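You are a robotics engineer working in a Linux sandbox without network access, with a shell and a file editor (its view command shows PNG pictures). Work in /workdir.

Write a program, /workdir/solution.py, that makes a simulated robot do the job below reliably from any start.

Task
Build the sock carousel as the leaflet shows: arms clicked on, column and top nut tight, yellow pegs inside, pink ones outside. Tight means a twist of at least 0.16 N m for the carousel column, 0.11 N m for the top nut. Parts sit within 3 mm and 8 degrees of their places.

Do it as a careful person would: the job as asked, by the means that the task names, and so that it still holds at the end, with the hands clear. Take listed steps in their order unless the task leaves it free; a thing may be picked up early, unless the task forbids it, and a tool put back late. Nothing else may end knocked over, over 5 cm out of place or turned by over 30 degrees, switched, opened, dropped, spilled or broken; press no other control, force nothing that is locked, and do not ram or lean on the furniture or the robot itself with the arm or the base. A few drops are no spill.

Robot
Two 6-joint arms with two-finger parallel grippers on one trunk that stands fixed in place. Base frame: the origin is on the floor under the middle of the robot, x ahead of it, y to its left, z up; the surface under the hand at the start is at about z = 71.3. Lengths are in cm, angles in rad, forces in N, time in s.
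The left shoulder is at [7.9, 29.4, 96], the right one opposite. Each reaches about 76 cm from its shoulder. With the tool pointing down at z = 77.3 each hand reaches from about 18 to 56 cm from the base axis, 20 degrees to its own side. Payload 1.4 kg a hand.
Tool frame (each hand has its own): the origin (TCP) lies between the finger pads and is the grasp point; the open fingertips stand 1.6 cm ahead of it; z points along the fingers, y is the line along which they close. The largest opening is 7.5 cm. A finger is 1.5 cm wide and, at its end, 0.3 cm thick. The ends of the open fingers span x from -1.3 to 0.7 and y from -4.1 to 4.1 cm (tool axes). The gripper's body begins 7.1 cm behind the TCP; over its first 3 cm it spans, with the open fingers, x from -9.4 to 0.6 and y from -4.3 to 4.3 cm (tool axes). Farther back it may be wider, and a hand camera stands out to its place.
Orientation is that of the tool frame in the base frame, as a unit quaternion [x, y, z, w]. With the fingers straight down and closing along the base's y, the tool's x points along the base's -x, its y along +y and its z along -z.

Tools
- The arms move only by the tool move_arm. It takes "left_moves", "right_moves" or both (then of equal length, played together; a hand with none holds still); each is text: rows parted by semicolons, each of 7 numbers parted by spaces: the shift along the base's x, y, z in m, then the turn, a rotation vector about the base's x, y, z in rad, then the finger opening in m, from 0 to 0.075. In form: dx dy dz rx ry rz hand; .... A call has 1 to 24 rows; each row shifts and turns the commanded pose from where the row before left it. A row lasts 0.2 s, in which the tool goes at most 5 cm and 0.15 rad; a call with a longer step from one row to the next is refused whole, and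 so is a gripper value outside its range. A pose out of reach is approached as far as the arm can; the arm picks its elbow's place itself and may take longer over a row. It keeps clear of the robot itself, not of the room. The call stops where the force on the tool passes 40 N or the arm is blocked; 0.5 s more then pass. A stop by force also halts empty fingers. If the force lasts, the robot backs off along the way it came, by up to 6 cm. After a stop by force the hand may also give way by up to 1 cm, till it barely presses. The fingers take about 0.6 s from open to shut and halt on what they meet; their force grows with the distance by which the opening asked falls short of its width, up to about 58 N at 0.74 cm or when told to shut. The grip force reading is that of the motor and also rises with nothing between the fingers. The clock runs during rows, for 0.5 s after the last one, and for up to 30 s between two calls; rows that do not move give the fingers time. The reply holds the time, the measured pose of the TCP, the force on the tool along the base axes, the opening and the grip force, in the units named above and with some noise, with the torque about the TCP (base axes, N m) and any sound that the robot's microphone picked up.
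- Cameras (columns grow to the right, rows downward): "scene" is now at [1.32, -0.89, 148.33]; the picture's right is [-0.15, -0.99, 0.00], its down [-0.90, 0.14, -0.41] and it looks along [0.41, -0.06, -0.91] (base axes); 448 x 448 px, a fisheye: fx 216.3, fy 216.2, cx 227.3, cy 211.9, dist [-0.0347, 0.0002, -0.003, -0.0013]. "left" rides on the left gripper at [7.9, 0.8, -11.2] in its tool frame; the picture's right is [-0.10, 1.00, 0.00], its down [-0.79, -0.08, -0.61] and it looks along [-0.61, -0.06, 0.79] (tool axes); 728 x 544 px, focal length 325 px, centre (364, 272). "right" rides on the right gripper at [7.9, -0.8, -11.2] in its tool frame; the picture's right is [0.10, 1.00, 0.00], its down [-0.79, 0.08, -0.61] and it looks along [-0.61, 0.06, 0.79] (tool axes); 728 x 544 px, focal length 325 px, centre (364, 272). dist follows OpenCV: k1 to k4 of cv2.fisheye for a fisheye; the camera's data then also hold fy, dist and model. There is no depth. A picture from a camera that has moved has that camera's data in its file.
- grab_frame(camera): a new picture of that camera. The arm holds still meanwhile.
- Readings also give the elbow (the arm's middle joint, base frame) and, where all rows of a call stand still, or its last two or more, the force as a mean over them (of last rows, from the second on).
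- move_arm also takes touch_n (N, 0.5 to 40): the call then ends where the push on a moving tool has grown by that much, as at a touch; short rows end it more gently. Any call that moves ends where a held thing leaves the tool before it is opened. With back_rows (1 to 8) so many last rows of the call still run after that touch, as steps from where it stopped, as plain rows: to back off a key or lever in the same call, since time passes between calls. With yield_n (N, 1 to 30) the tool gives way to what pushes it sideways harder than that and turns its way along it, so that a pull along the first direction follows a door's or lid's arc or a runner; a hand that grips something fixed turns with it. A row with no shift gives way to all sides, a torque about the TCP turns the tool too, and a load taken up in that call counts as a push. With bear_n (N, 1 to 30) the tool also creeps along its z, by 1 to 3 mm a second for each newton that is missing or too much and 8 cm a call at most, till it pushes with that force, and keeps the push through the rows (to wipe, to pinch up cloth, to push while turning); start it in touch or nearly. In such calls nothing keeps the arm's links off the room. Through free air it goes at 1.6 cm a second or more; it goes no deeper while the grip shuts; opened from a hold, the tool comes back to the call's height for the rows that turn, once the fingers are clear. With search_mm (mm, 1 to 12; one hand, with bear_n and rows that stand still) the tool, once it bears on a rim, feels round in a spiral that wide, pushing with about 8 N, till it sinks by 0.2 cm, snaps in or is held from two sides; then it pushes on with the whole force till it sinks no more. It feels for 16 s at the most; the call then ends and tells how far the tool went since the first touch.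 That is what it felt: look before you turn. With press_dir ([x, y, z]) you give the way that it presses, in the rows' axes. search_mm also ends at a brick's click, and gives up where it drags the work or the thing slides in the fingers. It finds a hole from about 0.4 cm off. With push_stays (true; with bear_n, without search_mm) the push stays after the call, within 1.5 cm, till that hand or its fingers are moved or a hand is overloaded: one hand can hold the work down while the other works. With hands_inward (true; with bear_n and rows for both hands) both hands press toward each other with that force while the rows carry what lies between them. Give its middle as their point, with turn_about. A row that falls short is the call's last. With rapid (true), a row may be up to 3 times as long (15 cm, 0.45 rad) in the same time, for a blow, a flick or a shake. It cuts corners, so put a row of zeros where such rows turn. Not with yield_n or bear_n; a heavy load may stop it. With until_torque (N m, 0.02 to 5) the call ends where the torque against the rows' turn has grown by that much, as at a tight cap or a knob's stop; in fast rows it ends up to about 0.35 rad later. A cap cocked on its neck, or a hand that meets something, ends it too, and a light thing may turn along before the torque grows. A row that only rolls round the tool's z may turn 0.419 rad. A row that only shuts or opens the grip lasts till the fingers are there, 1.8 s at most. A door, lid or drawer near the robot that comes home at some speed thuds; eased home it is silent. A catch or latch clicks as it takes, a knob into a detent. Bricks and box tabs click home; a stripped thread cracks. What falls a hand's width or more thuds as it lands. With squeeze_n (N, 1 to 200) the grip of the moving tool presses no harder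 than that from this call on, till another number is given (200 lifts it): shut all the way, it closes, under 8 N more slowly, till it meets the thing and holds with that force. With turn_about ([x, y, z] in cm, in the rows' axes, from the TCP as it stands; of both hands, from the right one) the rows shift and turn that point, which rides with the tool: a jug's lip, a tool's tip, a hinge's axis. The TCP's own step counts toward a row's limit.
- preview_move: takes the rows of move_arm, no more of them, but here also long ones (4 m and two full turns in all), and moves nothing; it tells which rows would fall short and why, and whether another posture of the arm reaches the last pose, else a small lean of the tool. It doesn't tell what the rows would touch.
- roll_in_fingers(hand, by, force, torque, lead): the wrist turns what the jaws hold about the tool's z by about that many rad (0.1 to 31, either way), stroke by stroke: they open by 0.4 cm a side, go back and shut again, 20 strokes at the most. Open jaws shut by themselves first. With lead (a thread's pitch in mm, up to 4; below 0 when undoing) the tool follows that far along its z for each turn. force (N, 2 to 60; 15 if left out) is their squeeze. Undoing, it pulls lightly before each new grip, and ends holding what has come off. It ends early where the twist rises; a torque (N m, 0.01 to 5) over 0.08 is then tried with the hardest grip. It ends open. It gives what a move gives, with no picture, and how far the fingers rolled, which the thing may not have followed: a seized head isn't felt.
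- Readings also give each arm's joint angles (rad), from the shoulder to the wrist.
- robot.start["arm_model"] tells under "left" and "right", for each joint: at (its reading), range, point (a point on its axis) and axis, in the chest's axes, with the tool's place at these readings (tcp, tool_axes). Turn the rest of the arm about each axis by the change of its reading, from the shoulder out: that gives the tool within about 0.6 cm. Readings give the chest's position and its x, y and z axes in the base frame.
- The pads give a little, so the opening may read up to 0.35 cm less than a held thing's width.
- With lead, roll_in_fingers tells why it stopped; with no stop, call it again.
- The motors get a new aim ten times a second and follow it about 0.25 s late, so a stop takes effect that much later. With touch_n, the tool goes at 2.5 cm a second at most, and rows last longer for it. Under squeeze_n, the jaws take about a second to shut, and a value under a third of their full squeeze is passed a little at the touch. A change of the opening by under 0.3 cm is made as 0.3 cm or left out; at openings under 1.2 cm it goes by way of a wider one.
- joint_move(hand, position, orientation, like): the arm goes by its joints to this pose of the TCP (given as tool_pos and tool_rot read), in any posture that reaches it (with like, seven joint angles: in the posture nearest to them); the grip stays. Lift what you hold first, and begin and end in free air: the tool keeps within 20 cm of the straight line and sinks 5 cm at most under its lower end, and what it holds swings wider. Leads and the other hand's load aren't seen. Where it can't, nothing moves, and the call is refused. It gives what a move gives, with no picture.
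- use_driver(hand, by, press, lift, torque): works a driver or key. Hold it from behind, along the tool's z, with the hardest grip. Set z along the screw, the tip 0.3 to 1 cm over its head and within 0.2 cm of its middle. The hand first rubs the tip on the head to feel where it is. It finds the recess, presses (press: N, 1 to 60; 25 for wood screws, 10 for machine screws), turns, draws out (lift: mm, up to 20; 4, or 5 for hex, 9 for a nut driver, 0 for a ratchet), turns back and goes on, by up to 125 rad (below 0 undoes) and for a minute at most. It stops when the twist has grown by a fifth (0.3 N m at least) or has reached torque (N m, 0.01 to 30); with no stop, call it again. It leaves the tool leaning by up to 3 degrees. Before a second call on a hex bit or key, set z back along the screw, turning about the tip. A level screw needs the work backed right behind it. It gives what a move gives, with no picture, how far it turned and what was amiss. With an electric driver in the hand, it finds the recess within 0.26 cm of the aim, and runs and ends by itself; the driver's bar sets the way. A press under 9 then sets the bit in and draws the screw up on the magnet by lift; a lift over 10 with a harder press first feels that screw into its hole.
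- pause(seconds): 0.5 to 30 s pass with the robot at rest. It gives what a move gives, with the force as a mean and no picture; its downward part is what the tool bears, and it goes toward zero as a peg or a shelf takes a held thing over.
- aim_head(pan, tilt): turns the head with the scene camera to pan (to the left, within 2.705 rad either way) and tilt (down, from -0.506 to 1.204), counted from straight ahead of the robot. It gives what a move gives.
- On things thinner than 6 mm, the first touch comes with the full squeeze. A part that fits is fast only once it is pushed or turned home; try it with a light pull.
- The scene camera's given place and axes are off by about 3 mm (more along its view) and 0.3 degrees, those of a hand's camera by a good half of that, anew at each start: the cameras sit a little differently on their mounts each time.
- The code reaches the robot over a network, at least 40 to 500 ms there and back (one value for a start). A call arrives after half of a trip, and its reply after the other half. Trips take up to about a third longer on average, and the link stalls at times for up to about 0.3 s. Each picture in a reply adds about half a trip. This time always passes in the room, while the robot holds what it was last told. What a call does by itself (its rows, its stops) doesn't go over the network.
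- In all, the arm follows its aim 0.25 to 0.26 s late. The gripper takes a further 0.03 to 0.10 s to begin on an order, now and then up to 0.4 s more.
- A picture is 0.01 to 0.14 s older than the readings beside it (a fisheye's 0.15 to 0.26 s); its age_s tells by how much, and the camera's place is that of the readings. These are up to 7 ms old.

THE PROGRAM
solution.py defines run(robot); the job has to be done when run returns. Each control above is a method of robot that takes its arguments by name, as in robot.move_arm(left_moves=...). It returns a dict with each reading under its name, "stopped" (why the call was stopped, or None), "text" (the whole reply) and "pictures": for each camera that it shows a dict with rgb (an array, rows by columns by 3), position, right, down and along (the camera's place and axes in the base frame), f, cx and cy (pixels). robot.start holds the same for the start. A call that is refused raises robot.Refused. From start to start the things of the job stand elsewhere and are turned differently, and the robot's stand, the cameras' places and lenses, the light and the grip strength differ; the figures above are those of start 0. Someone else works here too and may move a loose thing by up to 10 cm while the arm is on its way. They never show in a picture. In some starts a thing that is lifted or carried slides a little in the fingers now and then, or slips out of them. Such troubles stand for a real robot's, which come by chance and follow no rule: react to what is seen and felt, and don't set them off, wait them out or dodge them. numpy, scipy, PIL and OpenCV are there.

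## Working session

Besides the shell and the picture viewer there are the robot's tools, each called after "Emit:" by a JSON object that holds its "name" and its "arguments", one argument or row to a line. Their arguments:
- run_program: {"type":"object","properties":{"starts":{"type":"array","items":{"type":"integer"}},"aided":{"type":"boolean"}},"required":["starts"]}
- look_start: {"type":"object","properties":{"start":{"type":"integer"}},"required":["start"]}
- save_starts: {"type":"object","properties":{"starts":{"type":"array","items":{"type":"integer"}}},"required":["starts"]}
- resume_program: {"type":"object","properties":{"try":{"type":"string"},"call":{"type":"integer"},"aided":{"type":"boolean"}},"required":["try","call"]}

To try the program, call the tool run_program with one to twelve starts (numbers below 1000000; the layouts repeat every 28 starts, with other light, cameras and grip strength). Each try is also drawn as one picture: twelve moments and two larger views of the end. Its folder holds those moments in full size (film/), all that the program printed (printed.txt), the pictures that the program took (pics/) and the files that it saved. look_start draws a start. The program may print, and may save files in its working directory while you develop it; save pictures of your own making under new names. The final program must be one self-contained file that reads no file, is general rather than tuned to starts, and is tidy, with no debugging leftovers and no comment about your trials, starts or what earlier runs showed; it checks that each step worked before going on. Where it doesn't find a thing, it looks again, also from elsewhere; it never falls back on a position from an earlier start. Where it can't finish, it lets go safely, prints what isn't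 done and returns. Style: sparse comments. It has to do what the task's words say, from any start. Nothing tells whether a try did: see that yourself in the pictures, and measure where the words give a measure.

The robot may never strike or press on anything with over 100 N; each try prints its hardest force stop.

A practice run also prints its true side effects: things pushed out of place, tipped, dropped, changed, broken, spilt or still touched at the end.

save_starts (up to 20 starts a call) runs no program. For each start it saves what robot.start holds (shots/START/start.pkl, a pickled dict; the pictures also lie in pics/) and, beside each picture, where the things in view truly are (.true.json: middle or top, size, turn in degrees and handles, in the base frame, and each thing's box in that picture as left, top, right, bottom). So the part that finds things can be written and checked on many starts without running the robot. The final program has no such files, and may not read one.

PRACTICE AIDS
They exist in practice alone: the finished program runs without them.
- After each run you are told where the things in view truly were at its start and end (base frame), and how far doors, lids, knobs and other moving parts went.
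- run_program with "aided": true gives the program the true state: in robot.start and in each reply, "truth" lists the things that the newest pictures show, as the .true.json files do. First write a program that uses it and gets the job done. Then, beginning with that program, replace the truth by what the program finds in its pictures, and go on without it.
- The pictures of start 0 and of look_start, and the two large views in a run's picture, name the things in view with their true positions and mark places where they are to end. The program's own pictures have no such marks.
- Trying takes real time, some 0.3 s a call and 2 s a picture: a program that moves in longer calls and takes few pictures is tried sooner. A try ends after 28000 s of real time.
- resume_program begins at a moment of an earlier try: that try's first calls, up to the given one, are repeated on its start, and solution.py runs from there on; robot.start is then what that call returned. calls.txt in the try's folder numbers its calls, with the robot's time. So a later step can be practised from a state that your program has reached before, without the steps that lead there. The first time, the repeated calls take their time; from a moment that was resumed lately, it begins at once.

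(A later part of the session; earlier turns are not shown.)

```bash
cd /workdir; wc -l dev/src/*.py; cat dev/src/a_geom.py dev/src/b_shapes.py
```

```text
   105 dev/src/a_geom.py
   167 dev/src/b_shapes.py
   367 dev/src/c_vision.py
   297 dev/src/d_arm.py
   178 dev/src/e_space.py
   214 dev/src/f_hand.py
   312 dev/src/g_job.py
   549 dev/src/h_build.py
  2189 total
"""Builds the sock carousel: column, hub, four arms, top nut, yellow pegs inside, pink pegs outside.

Lengths are in cm and angles in rad. A pose is a 4 x 4 matrix in the base frame.
"""
import copy
from dataclasses import dataclass, field, replace
from itertools import product

import cv2
import numpy as np
from scipy.spatial.transform import Rotation

PI = np.pi
X, Y, Z = np.eye(3)
TABLE = 74.0


# ---------------------------------------------------------------- geometry

def spin(vector):
    vector = np.asarray(vector, float)
    return Rotation.from_rotvec(vector.reshape(-1, 3)).as_matrix().reshape(vector.shape[:-1] + (3, 3))


def angles(matrix):
    return Rotation.from_matrix(matrix.reshape(-1, 3, 3)).as_rotvec().reshape(matrix.shape[:-1])


def pose(at=(0, 0, 0), turn=(0, 0, 0)):
    out = np.zeros(np.broadcast_shapes(np.shape(at), np.shape(turn))[:-1] + (4, 4))
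    out[..., :3, :3], out[..., :3, 3], out[..., 3, 3] = spin(turn), at, 1
    return out


def about(axis, angle):
    return pose(turn=np.multiply.outer(angle, axis))


def inverse(frame):
    return np.linalg.inv(frame)


def carry(frame, points):
    return points @ np.swapaxes(frame[..., :3, :3], -1, -2) + frame[..., None, :3, 3]


def point(frame, local):
    return frame[..., :3, :3] @ np.asarray(local, float) + frame[..., :3, 3]


def nudge(frame, step):
    """Shifts a pose and turns it about its own origin, both along the base axes."""
    step = np.asarray(step, float)
    out = pose(frame[..., :3, 3] + step[..., :3], step[..., 3:])
    out[..., :3, :3] = out[..., :3, :3] @ frame[..., :3, :3]
    return out


def shifted(frame, shift):
    return pose(shift) @ frame


def gap(frame, origin):
    """The step that nudges origin into frame."""
    turn = frame[..., :3, :3] @ np.swapaxes(origin[..., :3, :3], -1, -2)
    return np.concatenate([frame[..., :3, 3] - origin[..., :3, 3], angles(turn)], -1)


def length(vector):
    return np.linalg.norm(vector, axis=-1)


def unit(vector):
    return vector / (length(vector)[..., None] + 1e-12)


def skew(vector):
    return np.swapaxes(np.cross(vector[..., None, :], np.eye(3)), -1, -2)


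def lever(arm):
    """Takes a step about one point to the same step about the point that lies arm away."""
    out = np.tile(np.eye(6), arm.shape[:-1] + (1, 1))
    out[..., :3, 3:] = -skew(arm)
    return out


def both(rotation):
    out = np.zeros(rotation.shape[:-2] + (6, 6))
    out[..., :3, :3] = out[..., 3:, 3:] = rotation
    return out


def heading(vector):
    return np.arctan2(vector[..., 1], vector[..., 0])


def wrap(angle, period=2 * PI):
    return (angle + period / 2) % period - period / 2


def outward(angle):
    return np.stack([np.cos(angle), np.sin(angle), np.zeros_like(angle)], -1)


# ---------------------------------------------------------------- the parts

def ring(radius, z, sides=32):
    return radius * outward(np.arange(sides) * 2 * PI / sides) + z * Z


def oblong(half_x, half_y, z, x=0.0, y=0.0):
    return np.array([[x + a * half_x, y + b * half_y, z] for a, b in ((1, -1), (1, 1), (-1, 1), (-1, -1))])


class Shape:
    """Convex solids, each lofted through level outlines, with the edges that a picture can show."""

    def __init__(self):
        self.solids, self.planes, self.holes, self.edge_list = [], [], [], []

    def solid(self, *levels, creases=(), outline=True):
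        levels = np.array(levels)
        following = np.roll(levels, -1, 1)
        sides = unit(np.cross(following[:-1] - levels[:-1], levels[1:] - levels[:-1]))
        top = np.tile(Z, (1, levels.shape[1], 1))
        faces = np.concatenate([-top, sides, top])
        for i, k in np.ndindex(levels.shape[:2]):
            if outline or i in creases:
                self.edge_list.append((levels[i, k], following[i, k], faces[i, k], faces[i + 1, k], i in creases))
            if outline and i + 1 < len(levels):
                self.edge_list.append((levels[i, k], levels[i + 1, k], sides[i, k - 1], sides[i, k], False))
        self.solids.append(levels.reshape(-1, 3))
        self.planes.append((np.vstack([sides.reshape(-1, 3), -Z, Z]),
                            np.r_[(sides * levels[:-1]).sum(2).ravel(), -levels[0, 0, 2], levels[-1, 0, 2]]))
        return self.finish()

    def hole(self, rim, facing=Z):
        self.holes.append((rim, facing))
        self.edge_list += [(a, b, facing, facing, True) for a, b in zip(rim, np.roll(rim, -1, 0))]
        return self.finish()

    def add(self, other, frame):
        turn, at = frame[:3, :3], frame[:3, 3]
        self.solids += [carry(frame, solid) for solid in other.solids]
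        self.planes += [(normals @ turn.T, offsets + normals @ turn.T @ at) for normals, offsets in other.planes]
        self.edge_list += [(turn @ a + at, turn @ b + at, turn @ face_a, turn @ face_b, crease)
                           for a, b, face_a, face_b, crease in other.edge_list]
        return self.finish()

    def finish(self):
        self.start, self.end, self.face_a, self.face_b, self.crease = map(np.array, zip(*self.edge_list))
        self.corners = np.vstack(self.solids)
        self.middle = (self.corners.min(0) + self.corners.max(0)) / 2
        self.radius = length(self.corners - self.middle).max()
        return self

    def hides(self, points, eye, margin=-0.01):
        hidden = np.zeros(len(points), bool)
        for normals, offsets in self.planes:
            slope = (eye - points) @ normals.T + 1e-12
            reach = (offsets + margin - points @ normals.T) / slope
            hidden |= np.where(slope < 0, reach, 0).max(1) < np.where(slope > 0, reach, 1).min(1)
        return hidden

    def edges(self, eye, step):
        """Points on the edges seen from eye, with the edges' directions."""
        sight = eye - (self.start + self.end) / 2
        a, b = (sight * self.face_a).sum(1) > 0, (sight * self.face_b).sum(1) > 0
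        shown = np.flatnonzero((a != b) | (self.crease & a & b))
        span = self.end[shown] - self.start[shown]
        count = np.maximum(1, np.round(length(span) / step - 1)).astype(int)
        index = np.repeat(np.arange(len(shown)), count)
        share = (np.arange(len(index)) - (np.cumsum(count) - count)[index] + 1) / (count[index] + 1)
        points = self.start[shown][index] + span[index] * share[:, None]
        free = ~self.hides(points, eye)
        return points[free], unit(span)[index][free], np.minimum(1, length(span) / count / step)[index][free]

    def on_table(self, frame):
        return shifted(frame, (TABLE - carry(frame, self.corners)[:, 2].min()) * Z)


FOOT_TOP, STUD_TOP = 2.2, 3.6
COLLAR_TOP, SPINDLE_TOP, COLUMN_TOP = 8.5, 10.75, 11.9
HUB_TOP, PIN_TOP, PIN_RADIUS = 1.13, 2.1, 1.95
ARM_TOP, ARM_END, PIN_HOLE = 1.0, 4.9, -4.03
PEG_HOLES = {'yellow': -0.03, 'pink': 3.67}
PEG_NECK, PEG_TOP = 4.1, 5.3
NUT_TOP = 2.0


def foot_shape():
    return (Shape().solid(ring(6.6, 0, 64), ring(6.6, 1.18, 64), ring(6.4, 1.38, 64), ring(2, FOOT_TOP, 64))
            .solid(ring(0.38, FOOT_TOP, 12), ring(0.38, STUD_TOP - 0.1, 12), ring(0.28, STUD_TOP, 12)))


def column_shape():
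    return (Shape().solid(ring(1.69, 0), ring(1.69, 0.4), ring(1.32, 0.93))
            .solid(ring(1.32, 0.93), ring(1.32, 7.8))
            .solid(ring(1.32, 7.8), ring(1.61, 8.05), ring(1.61, COLLAR_TOP))
            .solid(ring(0.5, COLLAR_TOP, 16), ring(0.5, SPINDLE_TOP - 0.2, 16), ring(0.33, SPINDLE_TOP, 16))
            .solid(ring(0.28, SPINDLE_TOP, 12), ring(0.28, COLUMN_TOP, 12)))


def pins_shape(shape, shown):
    for x, y, _ in ring(PIN_RADIUS, 0, 4):
        shape.solid(oblong(0.38, 0.38, HUB_TOP, x, y), oblong(0.38, 0.38, PIN_TOP - 0.1, x, y),
                    oblong(0.28, 0.28, PIN_TOP, x, y), creases=[0, 1] * shown, outline=shown)
    return shape


def disc_shape():
    return (Shape().solid(ring(2.9, 0, 48), ring(2.9, HUB_TOP, 48), creases=[1])
            .hole(ring(0.5, HUB_TOP, 16)).hole(ring(0.5, 0, 16), -Z))


def arm_shape():
    shape = Shape().solid(oblong(ARM_END, 0.9, 0), oblong(ARM_END, 0.9, ARM_TOP), creases=[1], outline=False)
    shape.hole(oblong(0.42, 0.42, ARM_TOP, PIN_HOLE))
    for x in PEG_HOLES.values():
        shape.hole(oblong(0.64, 0.44, ARM_TOP, x))
    return shape


def nut_shape():
    return (Shape().solid(ring(2.6, 0, 48), ring(2.6, 0.28, 48), creases=[1])
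            .solid(ring(1.3, 0.28), ring(1.3, NUT_TOP), creases=[0]))


def peg_shape():
    return (Shape().solid(oblong(0.3, 0.37, 0), oblong(0.59, 0.38, 0.66), oblong(0.59, 0.38, PEG_NECK))
            .solid(oblong(0.92, 0.62, PEG_NECK), oblong(0.99, 0.69, PEG_NECK + 0.07),
                   oblong(0.99, 0.69, PEG_TOP - 0.07), oblong(0.92, 0.62, PEG_TOP)))


@dataclass(eq=False)
class Kind:
    """rests: the ways it lies on a table, each with the yaws to try and a handicap; fold: its symmetry about z."""
    name: str
    colour: str
    count: int
    shape: Shape
    fold: int
    rests: list

    def like(self, frame, model):
        """The same pose, turned by the part's symmetry to lie nearest to model."""
        local = frame[:3, :3].T @ model[:3, :3]
        angle = np.arctan2(local[1, 0] - local[0, 1], local[0, 0] + local[1, 1])
        return frame @ about(Z, angle - wrap(angle, 2 * PI / self.fold) if self.fold else angle)


def yaws(count, span):
    return np.arange(count) * span / count


UPRIGHT, FLIPPED = np.eye(4), about(X, PI)
PEG_RESTS = [(UPRIGHT, yaws(12, PI), 0), (about(X, PI / 2 - 0.07), yaws(24, 2 * PI), 0.04),
             (about(Y, PI / 2 - 0.115), yaws(24, 2 * PI), 0.06)]
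FOOT = Kind('foot', 'teal', 1, foot_shape(), 0, [(UPRIGHT, [0], 0)])
COLUMN = Kind('column', 'white', 1, column_shape(), 0,
              [(about(Y, PI / 2 + 0.01), yaws(36, 2 * PI), 0), (UPRIGHT, [0], 0)])
HUB = Kind('hub', 'teal', 1, pins_shape(disc_shape(), False), 0, [(UPRIGHT, [0], 0)])
DISC, PINS = disc_shape(), pins_shape(Shape(), True)
ARM = Kind('arm', 'white', 4, arm_shape(), 1, [(UPRIGHT, yaws(48, 2 * PI), 0)])
NUT = Kind('nut', 'teal', 1, nut_shape(), 0, [(UPRIGHT, [0], 0)])
PEGS = {colour: Kind(colour + ' peg', colour, 4, peg_shape(), 2, PEG_RESTS) for colour in PEG_HOLES}
BLOCK = Kind('peg block', 'wood', 1, Shape().solid(oblong(4.5, 9, 0), oblong(4.5, 9, 2.4), creases=[1]), 2,
             [(UPRIGHT, yaws(30, PI), 0)])
KINDS = [FOOT, COLUMN, HUB, ARM, NUT, *PEGS.values(), BLOCK]
```

```bash
cd /workdir; cat dev/src/c_vision.py
```

```text
# ---------------------------------------------------------------- pictures

def finger_shape(side):
    def level(back, front, thickness, z):
        return oblong((front - back) / 2, thickness / 2, z, (front + back) / 2, side * thickness / 2)
    return (Shape().solid(level(-2.2, 0.6, 0.6, 0), level(-0.7, 0.45, 0.3, 1.6))
            .solid(level(-4.0, 0.65, 1.3, -2), level(-2.2, 0.6, 0.6, 0))
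            .solid(level(-6.3, 0.7, 2.6, -4), level(-4.0, 0.65, 1.3, -2))
            .solid(level(-10, 0.7, 2.6, -8), level(-10, 0.7, 2.6, -5.3), level(-6.3, 0.7, 2.6, -4)))


FINGERS = {side: finger_shape(side) for side in (-1, 1)}
PALM = Shape().solid(oblong(5.5, 5, -12, -4.8), oblong(5.5, 5, -5.7, -4.8))


def camera_pose(shot):
    frame = pose(shot['position'])
    u, _, v = np.linalg.svd(np.array([shot['right'], shot['down'], shot['along']]).T)
    frame[:3, :3] = u @ v
    return frame


def grow(mask, pixels):
    size = 2 * abs(int(pixels)) + 1
    kernel = cv2.getStructuringElement(cv2.MORPH_ELLIPSE, (size, size))
    return (cv2.dilate if pixels > 0 else cv2.erode)(mask.astype(np.uint8), kernel) > 0


class Picture:
    """A pinhole picture with its colour masks. free tells where none of the covers is in the way."""

    def __init__(self, rgb, camera, focal, centre, grey):
        self.rgb, self.camera, self.focal, self.centre = rgb.astype(np.float32), camera, focal, np.array(centre)
        self.size = np.array(rgb.shape[1::-1])
        smooth = cv2.GaussianBlur(self.rgb, (0, 0), 0.8) * (grey.mean() / grey) + 3
        red, blue = np.log(smooth[..., 0] / smooth[..., 1]), np.log(smooth[..., 2] / smooth[..., 1])
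        light = smooth.mean(2)
        table = (red < -0.1) & (red > -0.33) & (blue > 0.03)
        self.light = np.median(light[table]) if table.mean() > 0.02 else 2 * grey.mean()
        self.masks = {'table': table, 'teal': red < -0.42, 'pink': (red > 0.17) & (blue > 0.02),
                      'yellow': (blue < -0.3) & (blue + 2.2 * red < -0.2),
                      'wood': (red > 0.12) & (blue < -0.18) & (blue + 2.2 * red > -0.2),
                      'white': (np.abs(red) < 0.085) & (np.abs(blue) < 0.09) & (light > 0.8 * self.light)}
        self.free = np.ones(table.shape, bool)
        self.covers, self.view = [], None

    @property
    def eye(self):
        return self.camera[:3, 3]

    def project(self, points):
        local = (points - self.eye) @ self.camera[:3, :3]
        return local[..., :2] / np.maximum(local[..., 2:], 0.5) * self.focal + self.centre

    def index(self, points):
        pixels = np.round(self.project(points)).astype(int).clip(0, self.size - 1)
        return pixels[..., 1], pixels[..., 0]

    def depth(self, points):
        return (points - self.eye) @ self.camera[:3, 2]

    def cast(self, pixel, height):
        ray = self.camera[:3, :3] @ np.r_[(pixel - self.centre) / self.focal, 1]
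        return self.eye + ray * (height - self.eye[2]) / min(ray[2], -1e-3)

    def shows(self, points, skip=None):
        pixels = self.project(points)
        shown = ((pixels >= 4) & (pixels < self.size - 4)).all(-1) & (self.depth(points) > 2)
        doubtful = np.flatnonzero(shown)[~self.free[tuple(pixels[shown].astype(int).T[::-1])]]
        for shape, frame, margin in self.covers:
            if len(doubtful) and shape is not skip:
                back = inverse(frame)
                shown[doubtful] &= ~shape.hides(carry(back, points[doubtful]), point(back, self.eye), margin)
        return shown

    def draw(self, shape, frame, corner=(0, 0), size=None, scale=1.0, holes=False):
        """The outline of a shape, filled, in a window of the picture."""
        mask = np.zeros(tuple(self.size if size is None else size)[::-1], np.uint8)

        def fill(points, value):
            pixels = (self.project(carry(frame, points)) - corner + 0.5) * scale - 0.5
            cv2.fillConvexPoly(mask, cv2.convexHull(np.int32(pixels.clip(-5000, 5000) * 16)), value, cv2.LINE_8, 4)
        for solid in shape.solids:
            fill(solid, 1)
        for rim, facing in shape.holes if holes else ():
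            if (self.eye - point(frame, rim[0])) @ frame[:3, :3] @ facing > 0:
                fill(rim, 0)
        return mask > 0

    def window(self, shape, frame, margin):
        pixels = self.project(carry(frame, shape.corners)).clip(-300, self.size + 300)
        corner = np.floor(pixels.min(0) - margin).astype(int)
        return corner, np.ceil(pixels.max(0) + margin).astype(int) - corner

    def cover(self, shape, frame, margin):
        self.covers.append((shape, frame, margin))
        self.free &= ~grow(self.draw(shape, frame), 1.5 + abs(margin) * self.focal / 10)

    def covered(self, bodies, margin):
        twin = copy.copy(self)
        twin.free, twin.covers = self.free.copy(), list(self.covers)
        for shape, frame in bodies:
            twin.cover(shape, frame, margin)
        return twin

    def cover_hand(self, tool, opening):
        self.cover(PALM, tool, 0.2)
        for side, finger in FINGERS.items():
            self.cover(finger, tool @ pose(side * opening / 2 * Y), 0.13)


def crop(image, corner, size):
    return cv2.warpAffine(image.astype(np.float32), np.float32([[1, 0, -corner[0]], [0, 1, -corner[1]]]),
                          (int(size[0]), int(size[1])), flags=cv2.INTER_NEAREST)


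def find_edges(picture, pixels, normals, reach):
    """Distance along each normal to the nearest strong edge, and its strength."""
    steps = np.arange(-reach - 2, reach + 2.01, 0.5)
    along = np.c_[-normals[:, 1], normals[:, 0]]
    profile = 0
    for side in (-1, 0, 1):
        at = np.float32(pixels[:, None] + steps[:, None] * normals[:, None] + side * along[:, None])
        profile = profile + cv2.remap(picture.rgb, at[..., 0], at[..., 1], cv2.INTER_LINEAR) / 3
    rise, steps = length(profile[:, 4:] - profile[:, :-4]) * 95 / picture.light, steps[2:-2]
    peak = np.zeros_like(rise)
    peak[:, 1:-1] = (rise[:, 1:-1] >= rise[:, :-2]) & (rise[:, 1:-1] > rise[:, 2:])
    best = (rise * peak * np.exp(-0.8 * (steps / reach) ** 2)).argmax(1).clip(1, len(steps) - 2)
    rows = np.arange(len(best))
    a, b, c = (rise[rows, best + k] for k in (-1, 0, 1))
    return steps[best] + (0.25 * (a - c) / np.minimum(a - 2 * b + c, -1e-6)).clip(-0.5, 0.5), b * peak[rows, best]


def edge_rows(picture, shape, frame, reach):
    """For each visible edge point: its miss in pixels, how a nudge of the shape moves it, strength and share."""
    eye = point(inverse(frame), picture.eye)
    points, directions, share = shape.edges(eye, 4 * length(eye - shape.middle) / picture.focal)
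    points, directions = carry(frame, points), directions @ frame[:3, :3].T
    keep = picture.shows(points, shape)
    if keep.sum() < 6:
        return np.zeros(0), np.zeros((0, 6)), np.zeros(0), np.zeros(0)
    points, directions = points[keep], directions[keep]
    pixels = picture.project(points)
    along = unit(picture.project(points + 1e-3 * directions) - pixels)
    normals = np.c_[-along[:, 1], along[:, 0]]
    miss, strength = find_edges(picture, pixels, normals, reach)
    slope = np.c_[normals * picture.focal, -(normals * (pixels - picture.centre)).sum(1)]
    slope = slope / picture.depth(points)[:, None] @ picture.camera[:3, :3].T
    return miss, np.c_[slope, np.cross(points - frame[:3, 3], slope)], strength, share[keep]


def stiffness(spread, axes=np.eye(3)):
    return both(axes) @ np.diag(1.0 / np.square(spread)) @ both(axes).T


@dataclass
class Fit:
    """frame with the information and pull of the edges about it, and the share of edges that were met."""
    frame: np.ndarray
    information: np.ndarray
    pull: np.ndarray
    met: float
    count: float


def fit(pictures, shape, start, prior, centre=None, reaches=(5, 4, 3, 2, 2)):
    """Moves a shape from start until its edges lie on those of the pictures; prior holds it to centre."""
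    frame, centre = start, start if centre is None else centre
    for reach in reaches:
        miss, rows, strength, share = map(np.concatenate, zip(*(edge_rows(p, shape, frame, reach) for p in pictures)))
        step, rest = np.zeros(6), miss
        for _ in range(4):
            weight = share * np.minimum(strength / 25, 1) ** 2 / (1 + (3 * rest / reach) ** 2) ** 2
            information, pull = rows.T @ (rows * weight[:, None]), rows.T @ (weight * miss)
            step = np.linalg.solve(information + prior, pull + prior @ gap(centre, frame))
            rest = miss - rows @ step
        frame = nudge(frame, step)
    met = (share * (np.abs(rest) < 0.9) * np.minimum(strength / 15, 1)).sum() / (share.sum() + 1)
    return Fit(frame, information, pull - information @ step, met, share.sum())


def agreement(picture, shape, frame, reach):
    """How well the shape's edges, as they stand, lie on edges of the picture."""
    miss, _, strength, share = edge_rows(picture, shape, frame, reach)
    return (share * np.tanh(strength / 15) * np.exp(-2 * (miss / reach) ** 2)).sum() / (share.sum() + 10)


def coverage(picture, kind, frame):
    """Shares of the outline that are in view and of the right colour, and of its border that is so too or is table."""
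    if picture.depth(carry(frame, kind.shape.corners)).min() < 2:
        return 0, 0, 0, 0
    corner, size = picture.window(kind.shape, frame, 8)
    body = picture.draw(kind.shape, frame, corner, size)
    core = grow(picture.draw(kind.shape, frame, corner, size, holes=True), -1)
    border = grow(body, 5) & ~grow(body, 2)
    free, colour, table = (crop(m, corner, size) > 0
                           for m in (picture.free, picture.masks[kind.colour], picture.masks['table']))

    def share(mask, region):
        return (mask & region).sum() / (region.sum() + 1e-3)
    return share(free, body), share(colour, core & free), share(colour, border & free), share(table, border & free)


def match_outline(picture, kind, frames, evidence, reach):
    """Slides each pose's outline over the evidence; gives the best score and shift in pixels for each."""
    middle = picture.project(point(frames[0], kind.shape.middle))
    extent = max(np.abs(picture.project(carry(frame, kind.shape.corners)) - middle).max() for frame in frames[::2])
    scale = min(1.0, 30 / extent)
    half, reach = int(extent * scale) + 5, int(reach * scale) + 2
    corner = middle + 0.5 - (half + reach) / scale
    warp = np.float32([[scale, 0, (0.5 - corner[0]) * scale - 0.5], [0, scale, (0.5 - corner[1]) * scale - 0.5]])
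    patch = cv2.warpAffine(evidence, warp, (2 * (half + reach),) * 2)
    found = []
    for frame in frames:
        body = picture.draw(kind.shape, frame, corner + reach / scale, (2 * half, 2 * half), scale, holes=True)
        border = grow(body, 3) & ~body
        template = np.float32(body / (body.sum() + 1) - border / (border.sum() + 1))
        _, score, _, best = cv2.minMaxLoc(cv2.matchTemplate(patch, template, cv2.TM_CCORR))
        found.append((score, (np.array(best) - reach) / scale))
    return found


@dataclass
class Sighting:
    kind: Kind
    frame: np.ndarray
    fit: Fit
    score: float
    seen: float
    part: 'Part' = None


def lying_at(kind, rest, yaw, place):
    frame = kind.shape.on_table(about(Z, yaw) @ rest)
    return shifted(frame, (place - point(frame, kind.shape.middle)) * (X + Y))


def guesses(picture, kind, evidence, pixel, reach, area):
    for rest, turns, handicap in kind.rests:
        height = point(kind.shape.on_table(rest), kind.shape.middle)[2]
        place = picture.cast(pixel, height)
        if not kind.shape.radius + 1 < picture.depth(place) < 150:
            continue
        first = lying_at(kind, rest, 0, place)
        if not 0.3 < area / (picture.draw(kind.shape, first).sum() + 1) < 6:
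            continue
        frames = pose(place) @ about(Z, np.array(turns)) @ pose(-place) @ first
        found = match_outline(picture, kind, frames, evidence, reach)
        order = np.argsort([-score for score, _ in found])
        picks = list(order[:1])
        if kind in (ARM, COLUMN) and len(turns) > 1:
            picks.append((order[0] + len(turns) // 2) % len(turns))
        for k in picks:
            if found[k][0] > 0.35:
                yield lying_at(kind, rest, turns[k], picture.cast(pixel + found[k][1], height)), handicap


def judge(picture, kind, guess, handicap, slack):
    result = fit([picture], kind.shape, guess, stiffness([1, 1, 0.03 + slack, *[0.005 + slack / 12] * 2, 0.3]))
    seen, inside, outside, table = coverage(picture, kind, result.frame)
    score = (inside - outside + result.met) / 2 - handicap - max(0, 0.25 - table) * 2 - max(0, 0.7 - seen)
    score -= 0.03 * ((result.frame[2, 3] - guess[2, 3]) / (0.1 + slack)) ** 2
    middle = point(result.frame, kind.shape.middle)
    place = picture.cast(picture.project(middle), point(guess, kind.shape.middle)[2])
    frame = about(Z, gap(result.frame, guess)[5]) @ guess
    return Sighting(kind, shifted(frame, place - point(frame, kind.shape.middle)), result, score, seen)


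def detect(picture, room, slack, kinds=KINDS):
    """The parts that rest on the table in a picture whose camera is known to within slack."""
    sightings = []
    for colour in dict.fromkeys(kind.colour for kind in kinds):
        mask = picture.masks[colour] & picture.free
        if colour == 'white':
            mask &= ~picture.draw(LEAFLET, room.leaflet)
        mask = grow(grow(grow(mask, 1), -2), 1)
        evidence = np.float32(mask) + 0.45 * (~picture.free | picture.masks['pink'] | picture.masks['yellow']) * ~mask
        evidence = cv2.GaussianBlur(np.float32(evidence), (0, 0), 0.7)
        for _ in range(3):
            count, labels, boxes, centres = cv2.connectedComponentsWithStats(np.uint8(mask))
            for k in range(1, count):
                area, blob = boxes[k, 4], labels == k
                if area < 50 or not room.holds(picture.cast(centres[k], TABLE + 1), -1.5 - 2 * slack):
                    continue
                options = [judge(picture, kind, guess, handicap, slack) for kind in kinds if kind.colour == colour
                           for guess, handicap in guesses(picture, kind, evidence, centres[k],
                                                          boxes[k, 2:4].max() / 2, area)]
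                best = max(options, key=lambda option: option.score, default=None)
                if best and best.score > 0.5 and room.holds(best.frame[:3, 3], -0.5 - 2 * slack):
                    sightings.append(best)
                    taken = grow(picture.draw(best.kind.shape, best.fit.frame), 3)
                    evidence[taken] = np.minimum(evidence[taken], 0.3)
                    blob &= taken
                mask &= ~blob
            mask = grow(grow(mask, -2), 2)
    return sightings


# ---------------------------------------------------------------- the room

def plan_view(shot, scale=6):
    """The fisheye's picture as a pinhole would take it that looks straight down."""
    fisheye = camera_pose(shot)
    eye = fisheye[:3, 3]
    xs, ys = np.meshgrid(np.arange(125, -5, -1 / scale), np.arange(70, -100, -1 / scale), indexing='ij')
    local = (np.dstack([xs, ys, np.full_like(xs, TABLE)]) - eye) @ fisheye[:3, :3]
    off_axis = np.arctan2(length(local[..., :2]), local[..., 2])
    bent = off_axis * (1 + sum(k * off_axis ** (2 * i + 2) for i, k in enumerate(shot['dist'])))
    at = np.float32(unit(local[..., :2]) * bent[..., None] * [shot['f'], shot['fy']]
                    + [shot['cx'] - 0.5, shot['cy'] - 0.5])
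    rgb = cv2.remap(shot['rgb'], at[..., 0], at[..., 1], cv2.INTER_CUBIC)
    camera = pose(eye)
    camera[:3, :3] = np.array([-Y, -X, -Z]).T
    colours = shot['rgb'].reshape(-1, 3).astype(float)
    grey = np.median(colours[colours.mean(1) > np.percentile(colours.mean(1), 70)], 0)
    return Picture(rgb, camera, scale * (eye[2] - TABLE), ((70 - eye[1]) * scale, (125 - eye[0]) * scale), grey)


LEAFLET_HALF, LEAFLET_DEPTH, LEAFLET_TOP = 21.0, 19.3, 26.5
LEAFLET = Shape().solid(oblong(10, LEAFLET_HALF + 0.4, 0, 9.8), oblong(0.5, LEAFLET_HALF + 0.4, LEAFLET_TOP, LEAFLET_DEPTH))


class Room:
    """The table, with x toward the wall behind it, and the leaflet that leans on that wall, from its front edge."""

    def __init__(self, plan):
        blue = cv2.blur(np.float32(plan.masks['table'] | plan.masks['teal']), (9, 9)) > 0.5
        count, labels, boxes, _ = cv2.connectedComponentsWithStats(np.uint8(grow(grow(blue, -5), 5)))
        if count < 2:
            raise Trouble('the table is not in view')
        rows, columns = np.nonzero(labels[::2, ::2] == 1 + boxes[1:, 4].argmax())
        rays = np.c_[(2 * np.c_[columns, rows] - plan.centre) / plan.focal, np.ones(len(rows))]
        points = plan.eye + rays @ plan.camera[:3, :3].T * (plan.eye[2] - TABLE)
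        middle, sides, turn = cv2.minAreaRect(np.float32(points[:, :2]))
        self.table = pose([*middle, TABLE], wrap(np.radians(turn) + PI / 2 * (sides[0] > sides[1]), PI) * Z)
        self.low, self.high = np.percentile(carry(inverse(self.table), points)[:, :2], [0.1, 99.9], 0)
        self.leaflet = self.find_leaflet(plan)

    def find_leaflet(self, plan):
        def border(inset):
            rise = np.array([1, 0, LEAFLET_TOP / LEAFLET_DEPTH])
            corners = [inset * X + (LEAFLET_HALF - inset) * side * Y for side in (1, -1)]
            return np.vstack([np.linspace(*corners, 60)] + [np.linspace(at, at + 6 * rise, 15) for at in corners])
        paper = cv2.GaussianBlur(np.float32(plan.masks['white']) - plan.masks['table'], (0, 0), 2)
        best = self.table @ pose([self.high[0] - LEAFLET_DEPTH, 0, 0])
        for pace, across in ((1, 50), (0.2, 6)):
            steps = np.array(list(product(range(-4, 5), range(-across, across + 1), range(-4, 5)))) * pace
            frames = best @ pose(steps * (X + Y), np.outer(steps[:, 2], 0.03 * Z))
            inner, outer = (paper[plan.index(carry(frames, border(inset)))].mean(1) for inset in (0.7, -0.7))
            best = frames[np.argmax(inner - outer)]
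        return best

    def holds(self, points, margin):
        """Whether these places lie on the open table, at least margin from its rim and from the leaflet."""
        top, sheet = ((points - frame[:3, 3]) @ frame[:3, :2] for frame in (self.table, self.leaflet))
        within = ((top > self.low + margin) & (top < self.high - margin)).all(-1)
        return within & ((sheet[..., 0] < -margin) | (np.abs(sheet[..., 1]) > LEAFLET_HALF + margin))


class Trouble(Exception):
    pass


class NoWay(Trouble):
    pass
```

```bash
cd /workdir; cat dev/src/d_arm.py
```

```text
# ---------------------------------------------------------------- the arms' geometry

UPPER_ARM, FOREARM, WRIST, SHOULDER_OFFSET, ELBOW_BEND = 26.4, 25.22, 7.44, 2.0, 0.2403
FLANGE = pose([4.4, 0, 16.6])
LINKS = pose([(0, 0, 0), (SHOULDER_OFFSET, 0, 0), (0, 0, UPPER_ARM), (0, 0, FOREARM), (0, 0, WRIST), (0, 0, 0)])
AXES = np.array([Z, Y, Y, Y, X, Z])
BENDS = np.array([0, 0, -ELBOW_BEND, ELBOW_BEND, 0, 0])
# mass in kg, the link that bears it and its place on that link
MASSES = [(1.3, 1, (0, 0, 13)), (0.9, 2, (0, 0, 13)), (0.4, 3, (0, 0, 4)), (0.4, 4, (0, 0, 3.5)), (0.7, 5, (1.8, 0, 9))]
# what the readings may be off by: joint zeros, shoulder's pose, camera's mount, flex per N m, play
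ERROR_SPREAD = np.r_[[0.035] * 6, 0.8, 0.8, 0.8, 0.015, 0.015, 0.001, [0.17] * 3, [0.003] * 3,
                     1e-5, 0.002, 0.003, 0.008, 0.015, 1e-5, [0.001] * 6]
USUAL_ERRORS = np.r_[np.zeros(18), 0, 0.0007, 0, 0.008, 0.008, 0, -0.0028, -0.001, -0.0002, -0.0006, -0.0011, -0.0012]


def chain(joints):
    """The poses of the six links and of the tool, seen from the shoulder."""
    frames = [np.eye(4)]
    for k in range(6):
        frames.append(frames[-1] @ LINKS[k] @ about(AXES[k], joints[..., k] + BENDS[k]))
    return frames[1:] + [frames[-1] @ FLANGE]


def solve_chain(tool):
    """The joints that put the tool there; nan where it is out of reach."""
    wrist = point(tool, -FLANGE[:3, 3])
    swing = heading(wrist)
    local = spin(np.multiply.outer(-swing, Z)) @ tool[..., :3, :3]
    pitch = np.arctan2(local[..., 0, 2], local[..., 2, 2]) % (2 * PI)
    out = length(wrist[..., :2]) - SHOULDER_OFFSET - WRIST * np.sin(pitch)
    up = wrist[..., 2] - WRIST * np.cos(pitch)
    cosine = (out ** 2 + up ** 2 - UPPER_ARM ** 2 - FOREARM ** 2) / (2 * UPPER_ARM * FOREARM)
    elbow = np.arccos(np.where(np.abs(cosine) < 1, cosine, np.nan))
    lift = np.arctan2(out, up) - np.arctan2(FOREARM * np.sin(elbow), UPPER_ARM + FOREARM * np.cos(elbow))
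    return np.stack([swing, lift, elbow + ELBOW_BEND, pitch - lift - elbow - ELBOW_BEND,
                     np.arcsin(-local[..., 1, 2].clip(-1, 1)), np.arctan2(local[..., 1, 0], local[..., 1, 1])], -1)


def weight_torques(joints):
    links, torques = chain(joints), np.zeros_like(joints)
    for mass, bearer, place in MASSES:
        centre = point(links[bearer], place)
        for k in range(bearer + 1):
            moment = np.cross(centre - links[k][..., :3, 3], -0.0981 * mass * Z)
            torques[..., k] += (moment * (links[k][..., :3, :3] @ AXES[k])).sum(-1)
    return torques


def read_pose(reply, name):
    return pose(reply[name + '_tool_pos'], Rotation.from_quat(reply[name + '_tool_rot']).as_rotvec())


class Linkage:
    """One arm: where its readings put the tool, and where the tool truly is by the errors learnt so far."""

    def __init__(self, name, start):
        model = start['arm_model'][name]
        self.name, self.side = name, model['axis'][0][2]
        self.shoulder = pose(np.round(start['chest position'], 1) + [*model['point'][0][:2], 0])
        self.low, self.high = np.sort([self.from_reading(ends) for ends in np.array(model['range']).T], 0)
        self.low[2] = 0.42
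        self.mount = inverse(read_pose(start, name)) @ camera_pose(start['pictures'][name])
        self.errors = USUAL_ERRORS.copy()

    def from_reading(self, reading):
        return (np.delete(reading, 2) - [0, 0, 0, 0, PI / 2, 0]) * [self.side, 1, 1, 1, self.side, self.side]

    def to_reading(self, joints):
        return np.insert(joints * [self.side, 1, 1, 1, self.side, self.side] + [0, 0, 0, 0, PI / 2, 0], 2, 0)

    def read_tool(self, joints):
        return self.shoulder @ chain(joints)[-1]

    def read_joints(self, tool):
        return solve_chain(inverse(self.shoulder) @ tool)

    def base(self, errors):
        return self.shoulder @ pose(errors[..., 6:9], errors[..., 9:12])

    def links(self, joints, gears=0.0, errors=None):
        """gears tells for each joint, from -1 to 1, at which end of its play the motor stands."""
        errors = self.errors if errors is None else errors
        base = self.base(errors)
        return [base @ frame for frame in chain(joints + self.bias(joints, errors) + errors[..., 24:] * gears)]

    @staticmethod
    def bias(joints, errors):
        return errors[..., :6] + errors[..., 18:24] * weight_torques(joints)

    def tool(self, joints):
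        return self.links(joints)[-1]

    def lens(self, errors=None):
        errors = self.errors if errors is None else errors
        return self.mount @ pose(errors[..., 12:15], errors[..., 15:18])

    def camera(self, joints, gears, errors):
        return self.links(joints, gears, errors)[-1] @ self.lens(errors)

    def joints_for(self, tool):
        true = solve_chain(inverse(self.base(self.errors)) @ tool)
        return true - self.bias(np.nan_to_num(true) - self.errors[:6], self.errors)

    def leeway(self, joints):
        """How far the nearest joint is from its limit."""
        return np.nan_to_num(np.minimum(joints - self.low, self.high - joints).min(-1), nan=-1)


# ---------------------------------------------------------------- the map

@dataclass(eq=False)
class Part:
    kind: Kind
    frame: np.ndarray
    merit: float = 0.0
    seen_at: int = 0
    looks: int = 0
    rest: np.ndarray = None

    @property
    def middle(self):
        return point(self.frame, self.kind.shape.middle)

    @property
    def upright(self):
        return self.frame[2, 2] > 0.97

    def overlaps(self, other):
        outlines = [cv2.convexHull(np.float32(carry(p.frame, p.kind.shape.corners)[:, :2])) for p in (self, other)]
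        return cv2.intersectConvexConvex(*outlines)[0] > 0.3 * min(map(cv2.contourArea, outlines))


@dataclass
class View:
    """What one picture told: (part, its pose seen from the camera, the information on that) for each part."""
    arm: Linkage
    joints: np.ndarray
    gears: np.ndarray
    camera: np.ndarray
    notes: list = field(default_factory=list)


def measurement(picture, sighting, part):
    axes, result = both(picture.camera[:3, :3]), sighting.fit
    spread = np.linalg.inv(result.information + stiffness([3, 3, 3, 0.6, 0.6, 0.6]))
    frame = part.kind.like(nudge(result.frame, spread @ result.pull), part.frame)
    floor = np.diag(np.square([0.02, 0.02, 0.004 * picture.depth(part.middle), 0.01, 0.01, 0.01]))
    return part, inverse(picture.camera) @ frame, np.linalg.inv(axes.T @ spread @ axes + floor)


class Map:
    """The loose things on the table. Seeing them from many postures also reveals the arms' errors."""

    def __init__(self, room, arms):
        self.room, self.arms, self.parts, self.views, self.clock = room, arms, [], [], 0

    def of(self, kind):
        return [part for part in self.parts if part.kind is kind]

    def sure(self, kind):
        return [part for part in self.of(kind) if part.looks and part.merit > 0.5]

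    def prune(self, loose):
        """Drops doubles, and doubtful parts beyond the number of their kind that is loose."""
        ranked, self.parts = sorted(self.parts, key=lambda part: -part.merit), []
        for part in ranked:
            spare = len(self.sure(part.kind)) >= loose(part.kind) and part.merit < 0.7
            if not spare and not any(part.overlaps(other) for other in self.parts):
                self.parts.append(part)

    def common_shift(self, sightings, slack):
        offers = [(part.middle - point(s.frame, s.kind.shape.middle), k)
                  for k, s in enumerate(sightings) for part in self.of(s.kind)]
        offers = [(shift * (X + Y), k) for shift, k in offers if length(shift) < 5 * slack]

        def support(shift):
            near = [(k, length(other - shift)) for other, k in offers]
            return sum(max(np.exp(-d * d / 2) for j, d in near if j == k) for k in {k for k, _ in near})
        return max([np.zeros(3)] + [shift for shift, _ in offers], key=lambda s: support(s) - 0.1 * length(s))

    def absorb(self, picture, sightings, slack):
        self.clock += 1
        shift = self.common_shift(sightings, slack) if slack > 0.5 else np.zeros(3)
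        if slack <= 0.5:
            self.parts = [part for part in self.parts if not self.is_gone(picture, part)]
        news = []
        for sighting in sightings:
            frame, kind = shifted(sighting.frame, shift), sighting.kind
            middle = point(frame, kind.shape.middle)
            depth = picture.depth(middle)
            merit = sighting.score * min(1, sighting.seen + 0.1) * min(1, 25 / depth) ** 0.5
            same = [part for part in self.of(kind)
                    if part.seen_at < self.clock and self.agrees(part, frame, slack + 0.02 * depth)]
            sighting.part = min(same, key=lambda other: length(other.middle - middle), default=None)
            if sighting.part:
                sighting.part.merit, sighting.part.seen_at = max(sighting.part.merit, merit), self.clock
            else:
                news.append((sighting, Part(kind, frame, merit, self.clock, rest=frame)))
        for sighting, part in news:
            rivals = [other for other in self.parts if self.clash(picture, part, other, slack)]
            sure = sighting.score > 0.75 and sighting.seen > 0.8 and part.merit > 0.6
            if all(other.seen_at < self.clock and (sure or part.merit > 0.9 * other.merit) for other in rivals):
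                self.parts = [other for other in self.parts if other not in rivals] + [part]
                sighting.part = part
        for sighting in sightings:
            if sighting.part:
                sighting.part.looks += picture.view.arm is not None
                if sighting.score > 0.65 and (picture.view.arm is not None or sighting.kind not in PEGS.values()):
                    picture.view.notes.append(measurement(picture, sighting, sighting.part))
        if picture.view.notes:
            self.views.append(picture.view)

    def clash(self, picture, new, old, slack):
        """Whether the two would stand in each other's place, or are drawn from the same patch of the picture."""
        if length(new.middle - old.middle) > new.kind.shape.radius + old.kind.shape.radius + 3:
            return False
        if new.overlaps(old):
            return True
        if new.kind.colour != old.kind.colour or old.seen_at == self.clock:
            return False
        a, b = (picture.draw(part.kind.shape, part.frame) for part in (new, old))
        return (a & b).sum() > 0.4 * min(a.sum(), b.sum()) or length(new.middle - old.middle) < 1.2 + 0.7 * slack

    @staticmethod
    def agrees(part, frame, slack):
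        kind = part.kind
        step = gap(kind.like(frame, part.frame), part.frame)
        return (length(step[3:]) < 0.15 + 0.5 / kind.shape.radius
                and length(step[:3]) < 0.2 + 1.2 * slack + (part.looks < 2))

    @staticmethod
    def is_gone(picture, part):
        shape = part.kind.shape
        if not 2 + shape.radius < picture.depth(part.middle) < 45:
            return False
        body = picture.draw(shape, part.frame)
        shown = body & picture.free
        return (shown.sum() > max(60, 0.4 * body.sum()) and picture.masks['table'][shown].mean() > 0.6
                and picture.masks[part.kind.colour][shown].mean() < 0.3)

    def adjust(self, rounds=3):
        """Least squares over the arms' errors and the parts' poses, with each camera's own jitter folded in."""
        parts = list({note[0]: None for view in self.views for note in view.notes})
        size = len(ERROR_SPREAD)
        slots = {arm: size * k + np.arange(size) for k, arm in enumerate(self.arms)}
        slots.update({part: size * len(self.arms) + 6 * k + np.arange(6) for k, part in enumerate(parts)})
        total = size * len(self.arms) + 6 * len(parts)
        for _ in range(rounds):
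            normal, pull = np.zeros((total, total)), np.zeros(total)

            def add(index, rows, weight, miss):
                normal[np.ix_(index, index)] += rows.T @ weight @ rows
                pull[index] -= rows.T @ weight @ miss
            for arm in self.arms:
                add(slots[arm], np.eye(size), np.diag(ERROR_SPREAD ** -2.0), arm.errors - USUAL_ERRORS)
            for part in parts:
                give = 1 if part.upright else 5
                add(slots[part], np.eye(6), stiffness([30, 30, 0.02 * give, 0.005 * give, 0.005 * give, 3]),
                    gap(part.frame, part.rest))
            for view, camera, slopes in self.cameras():
                count = len(view.notes)
                frames = np.array([note[0].frame for note in view.notes])
                miss = gap(inverse(camera) @ frames, np.array([note[1] for note in view.notes])).ravel()
                axes = both(camera[:3, :3]).T
                by_camera = -(axes @ lever(frames[:, :3, 3] - camera[:3, 3])).reshape(-1, 6)
                jitter = stiffness([0.06] * 3 + [0.0025] * 3 if view.arm else [0.4, 0.4, 0.7] + [0.006] * 3)
                trust = np.ones(count)
                for _ in range(3):
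                    weight = np.zeros((count, 6, count, 6))
                    for k, note in enumerate(view.notes):
                        weight[k, :, k] = trust[k] * note[2]
                    weight = weight.reshape(6 * count, -1)
                    gain = np.linalg.solve(jitter + by_camera.T @ weight @ by_camera, by_camera.T @ weight)
                    rest = (miss - by_camera @ gain @ miss).reshape(-1, 6)
                    trust = np.array([1 / (1 + r @ note[2] @ r / 15) for r, note in zip(rest, view.notes)])
                rows, index = np.kron(np.eye(count), axes), np.concatenate([slots[note[0]] for note in view.notes])
                if view.arm:
                    rows, index = np.c_[rows, by_camera @ slopes], np.r_[index, slots[view.arm]]
                add(index, rows, weight - weight @ by_camera @ gain, miss)
            step = np.linalg.solve(normal, pull)
            for arm in self.arms:
                arm.errors = arm.errors + step[slots[arm]]
            for part in parts:
                part.frame = nudge(part.frame, step[slots[part]])

    def cameras(self):
        for arm in [None] + self.arms:
            views = [view for view in self.views if view.arm is arm]
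            if arm is None:
                yield from ((view, view.camera, None) for view in views)
            elif views:
                trials = arm.errors + np.vstack([np.zeros(len(ERROR_SPREAD)), 1e-5 * np.eye(len(ERROR_SPREAD))])
                joints, gears = (np.array([[getattr(view, key)] for view in views]) for key in ('joints', 'gears'))
                cameras = arm.camera(joints, gears, trials)
                slopes = np.swapaxes(gap(cameras[:, 1:], cameras[:, :1]), 1, 2) / 1e-5
                yield from zip(views, cameras[:, 0], slopes)
```

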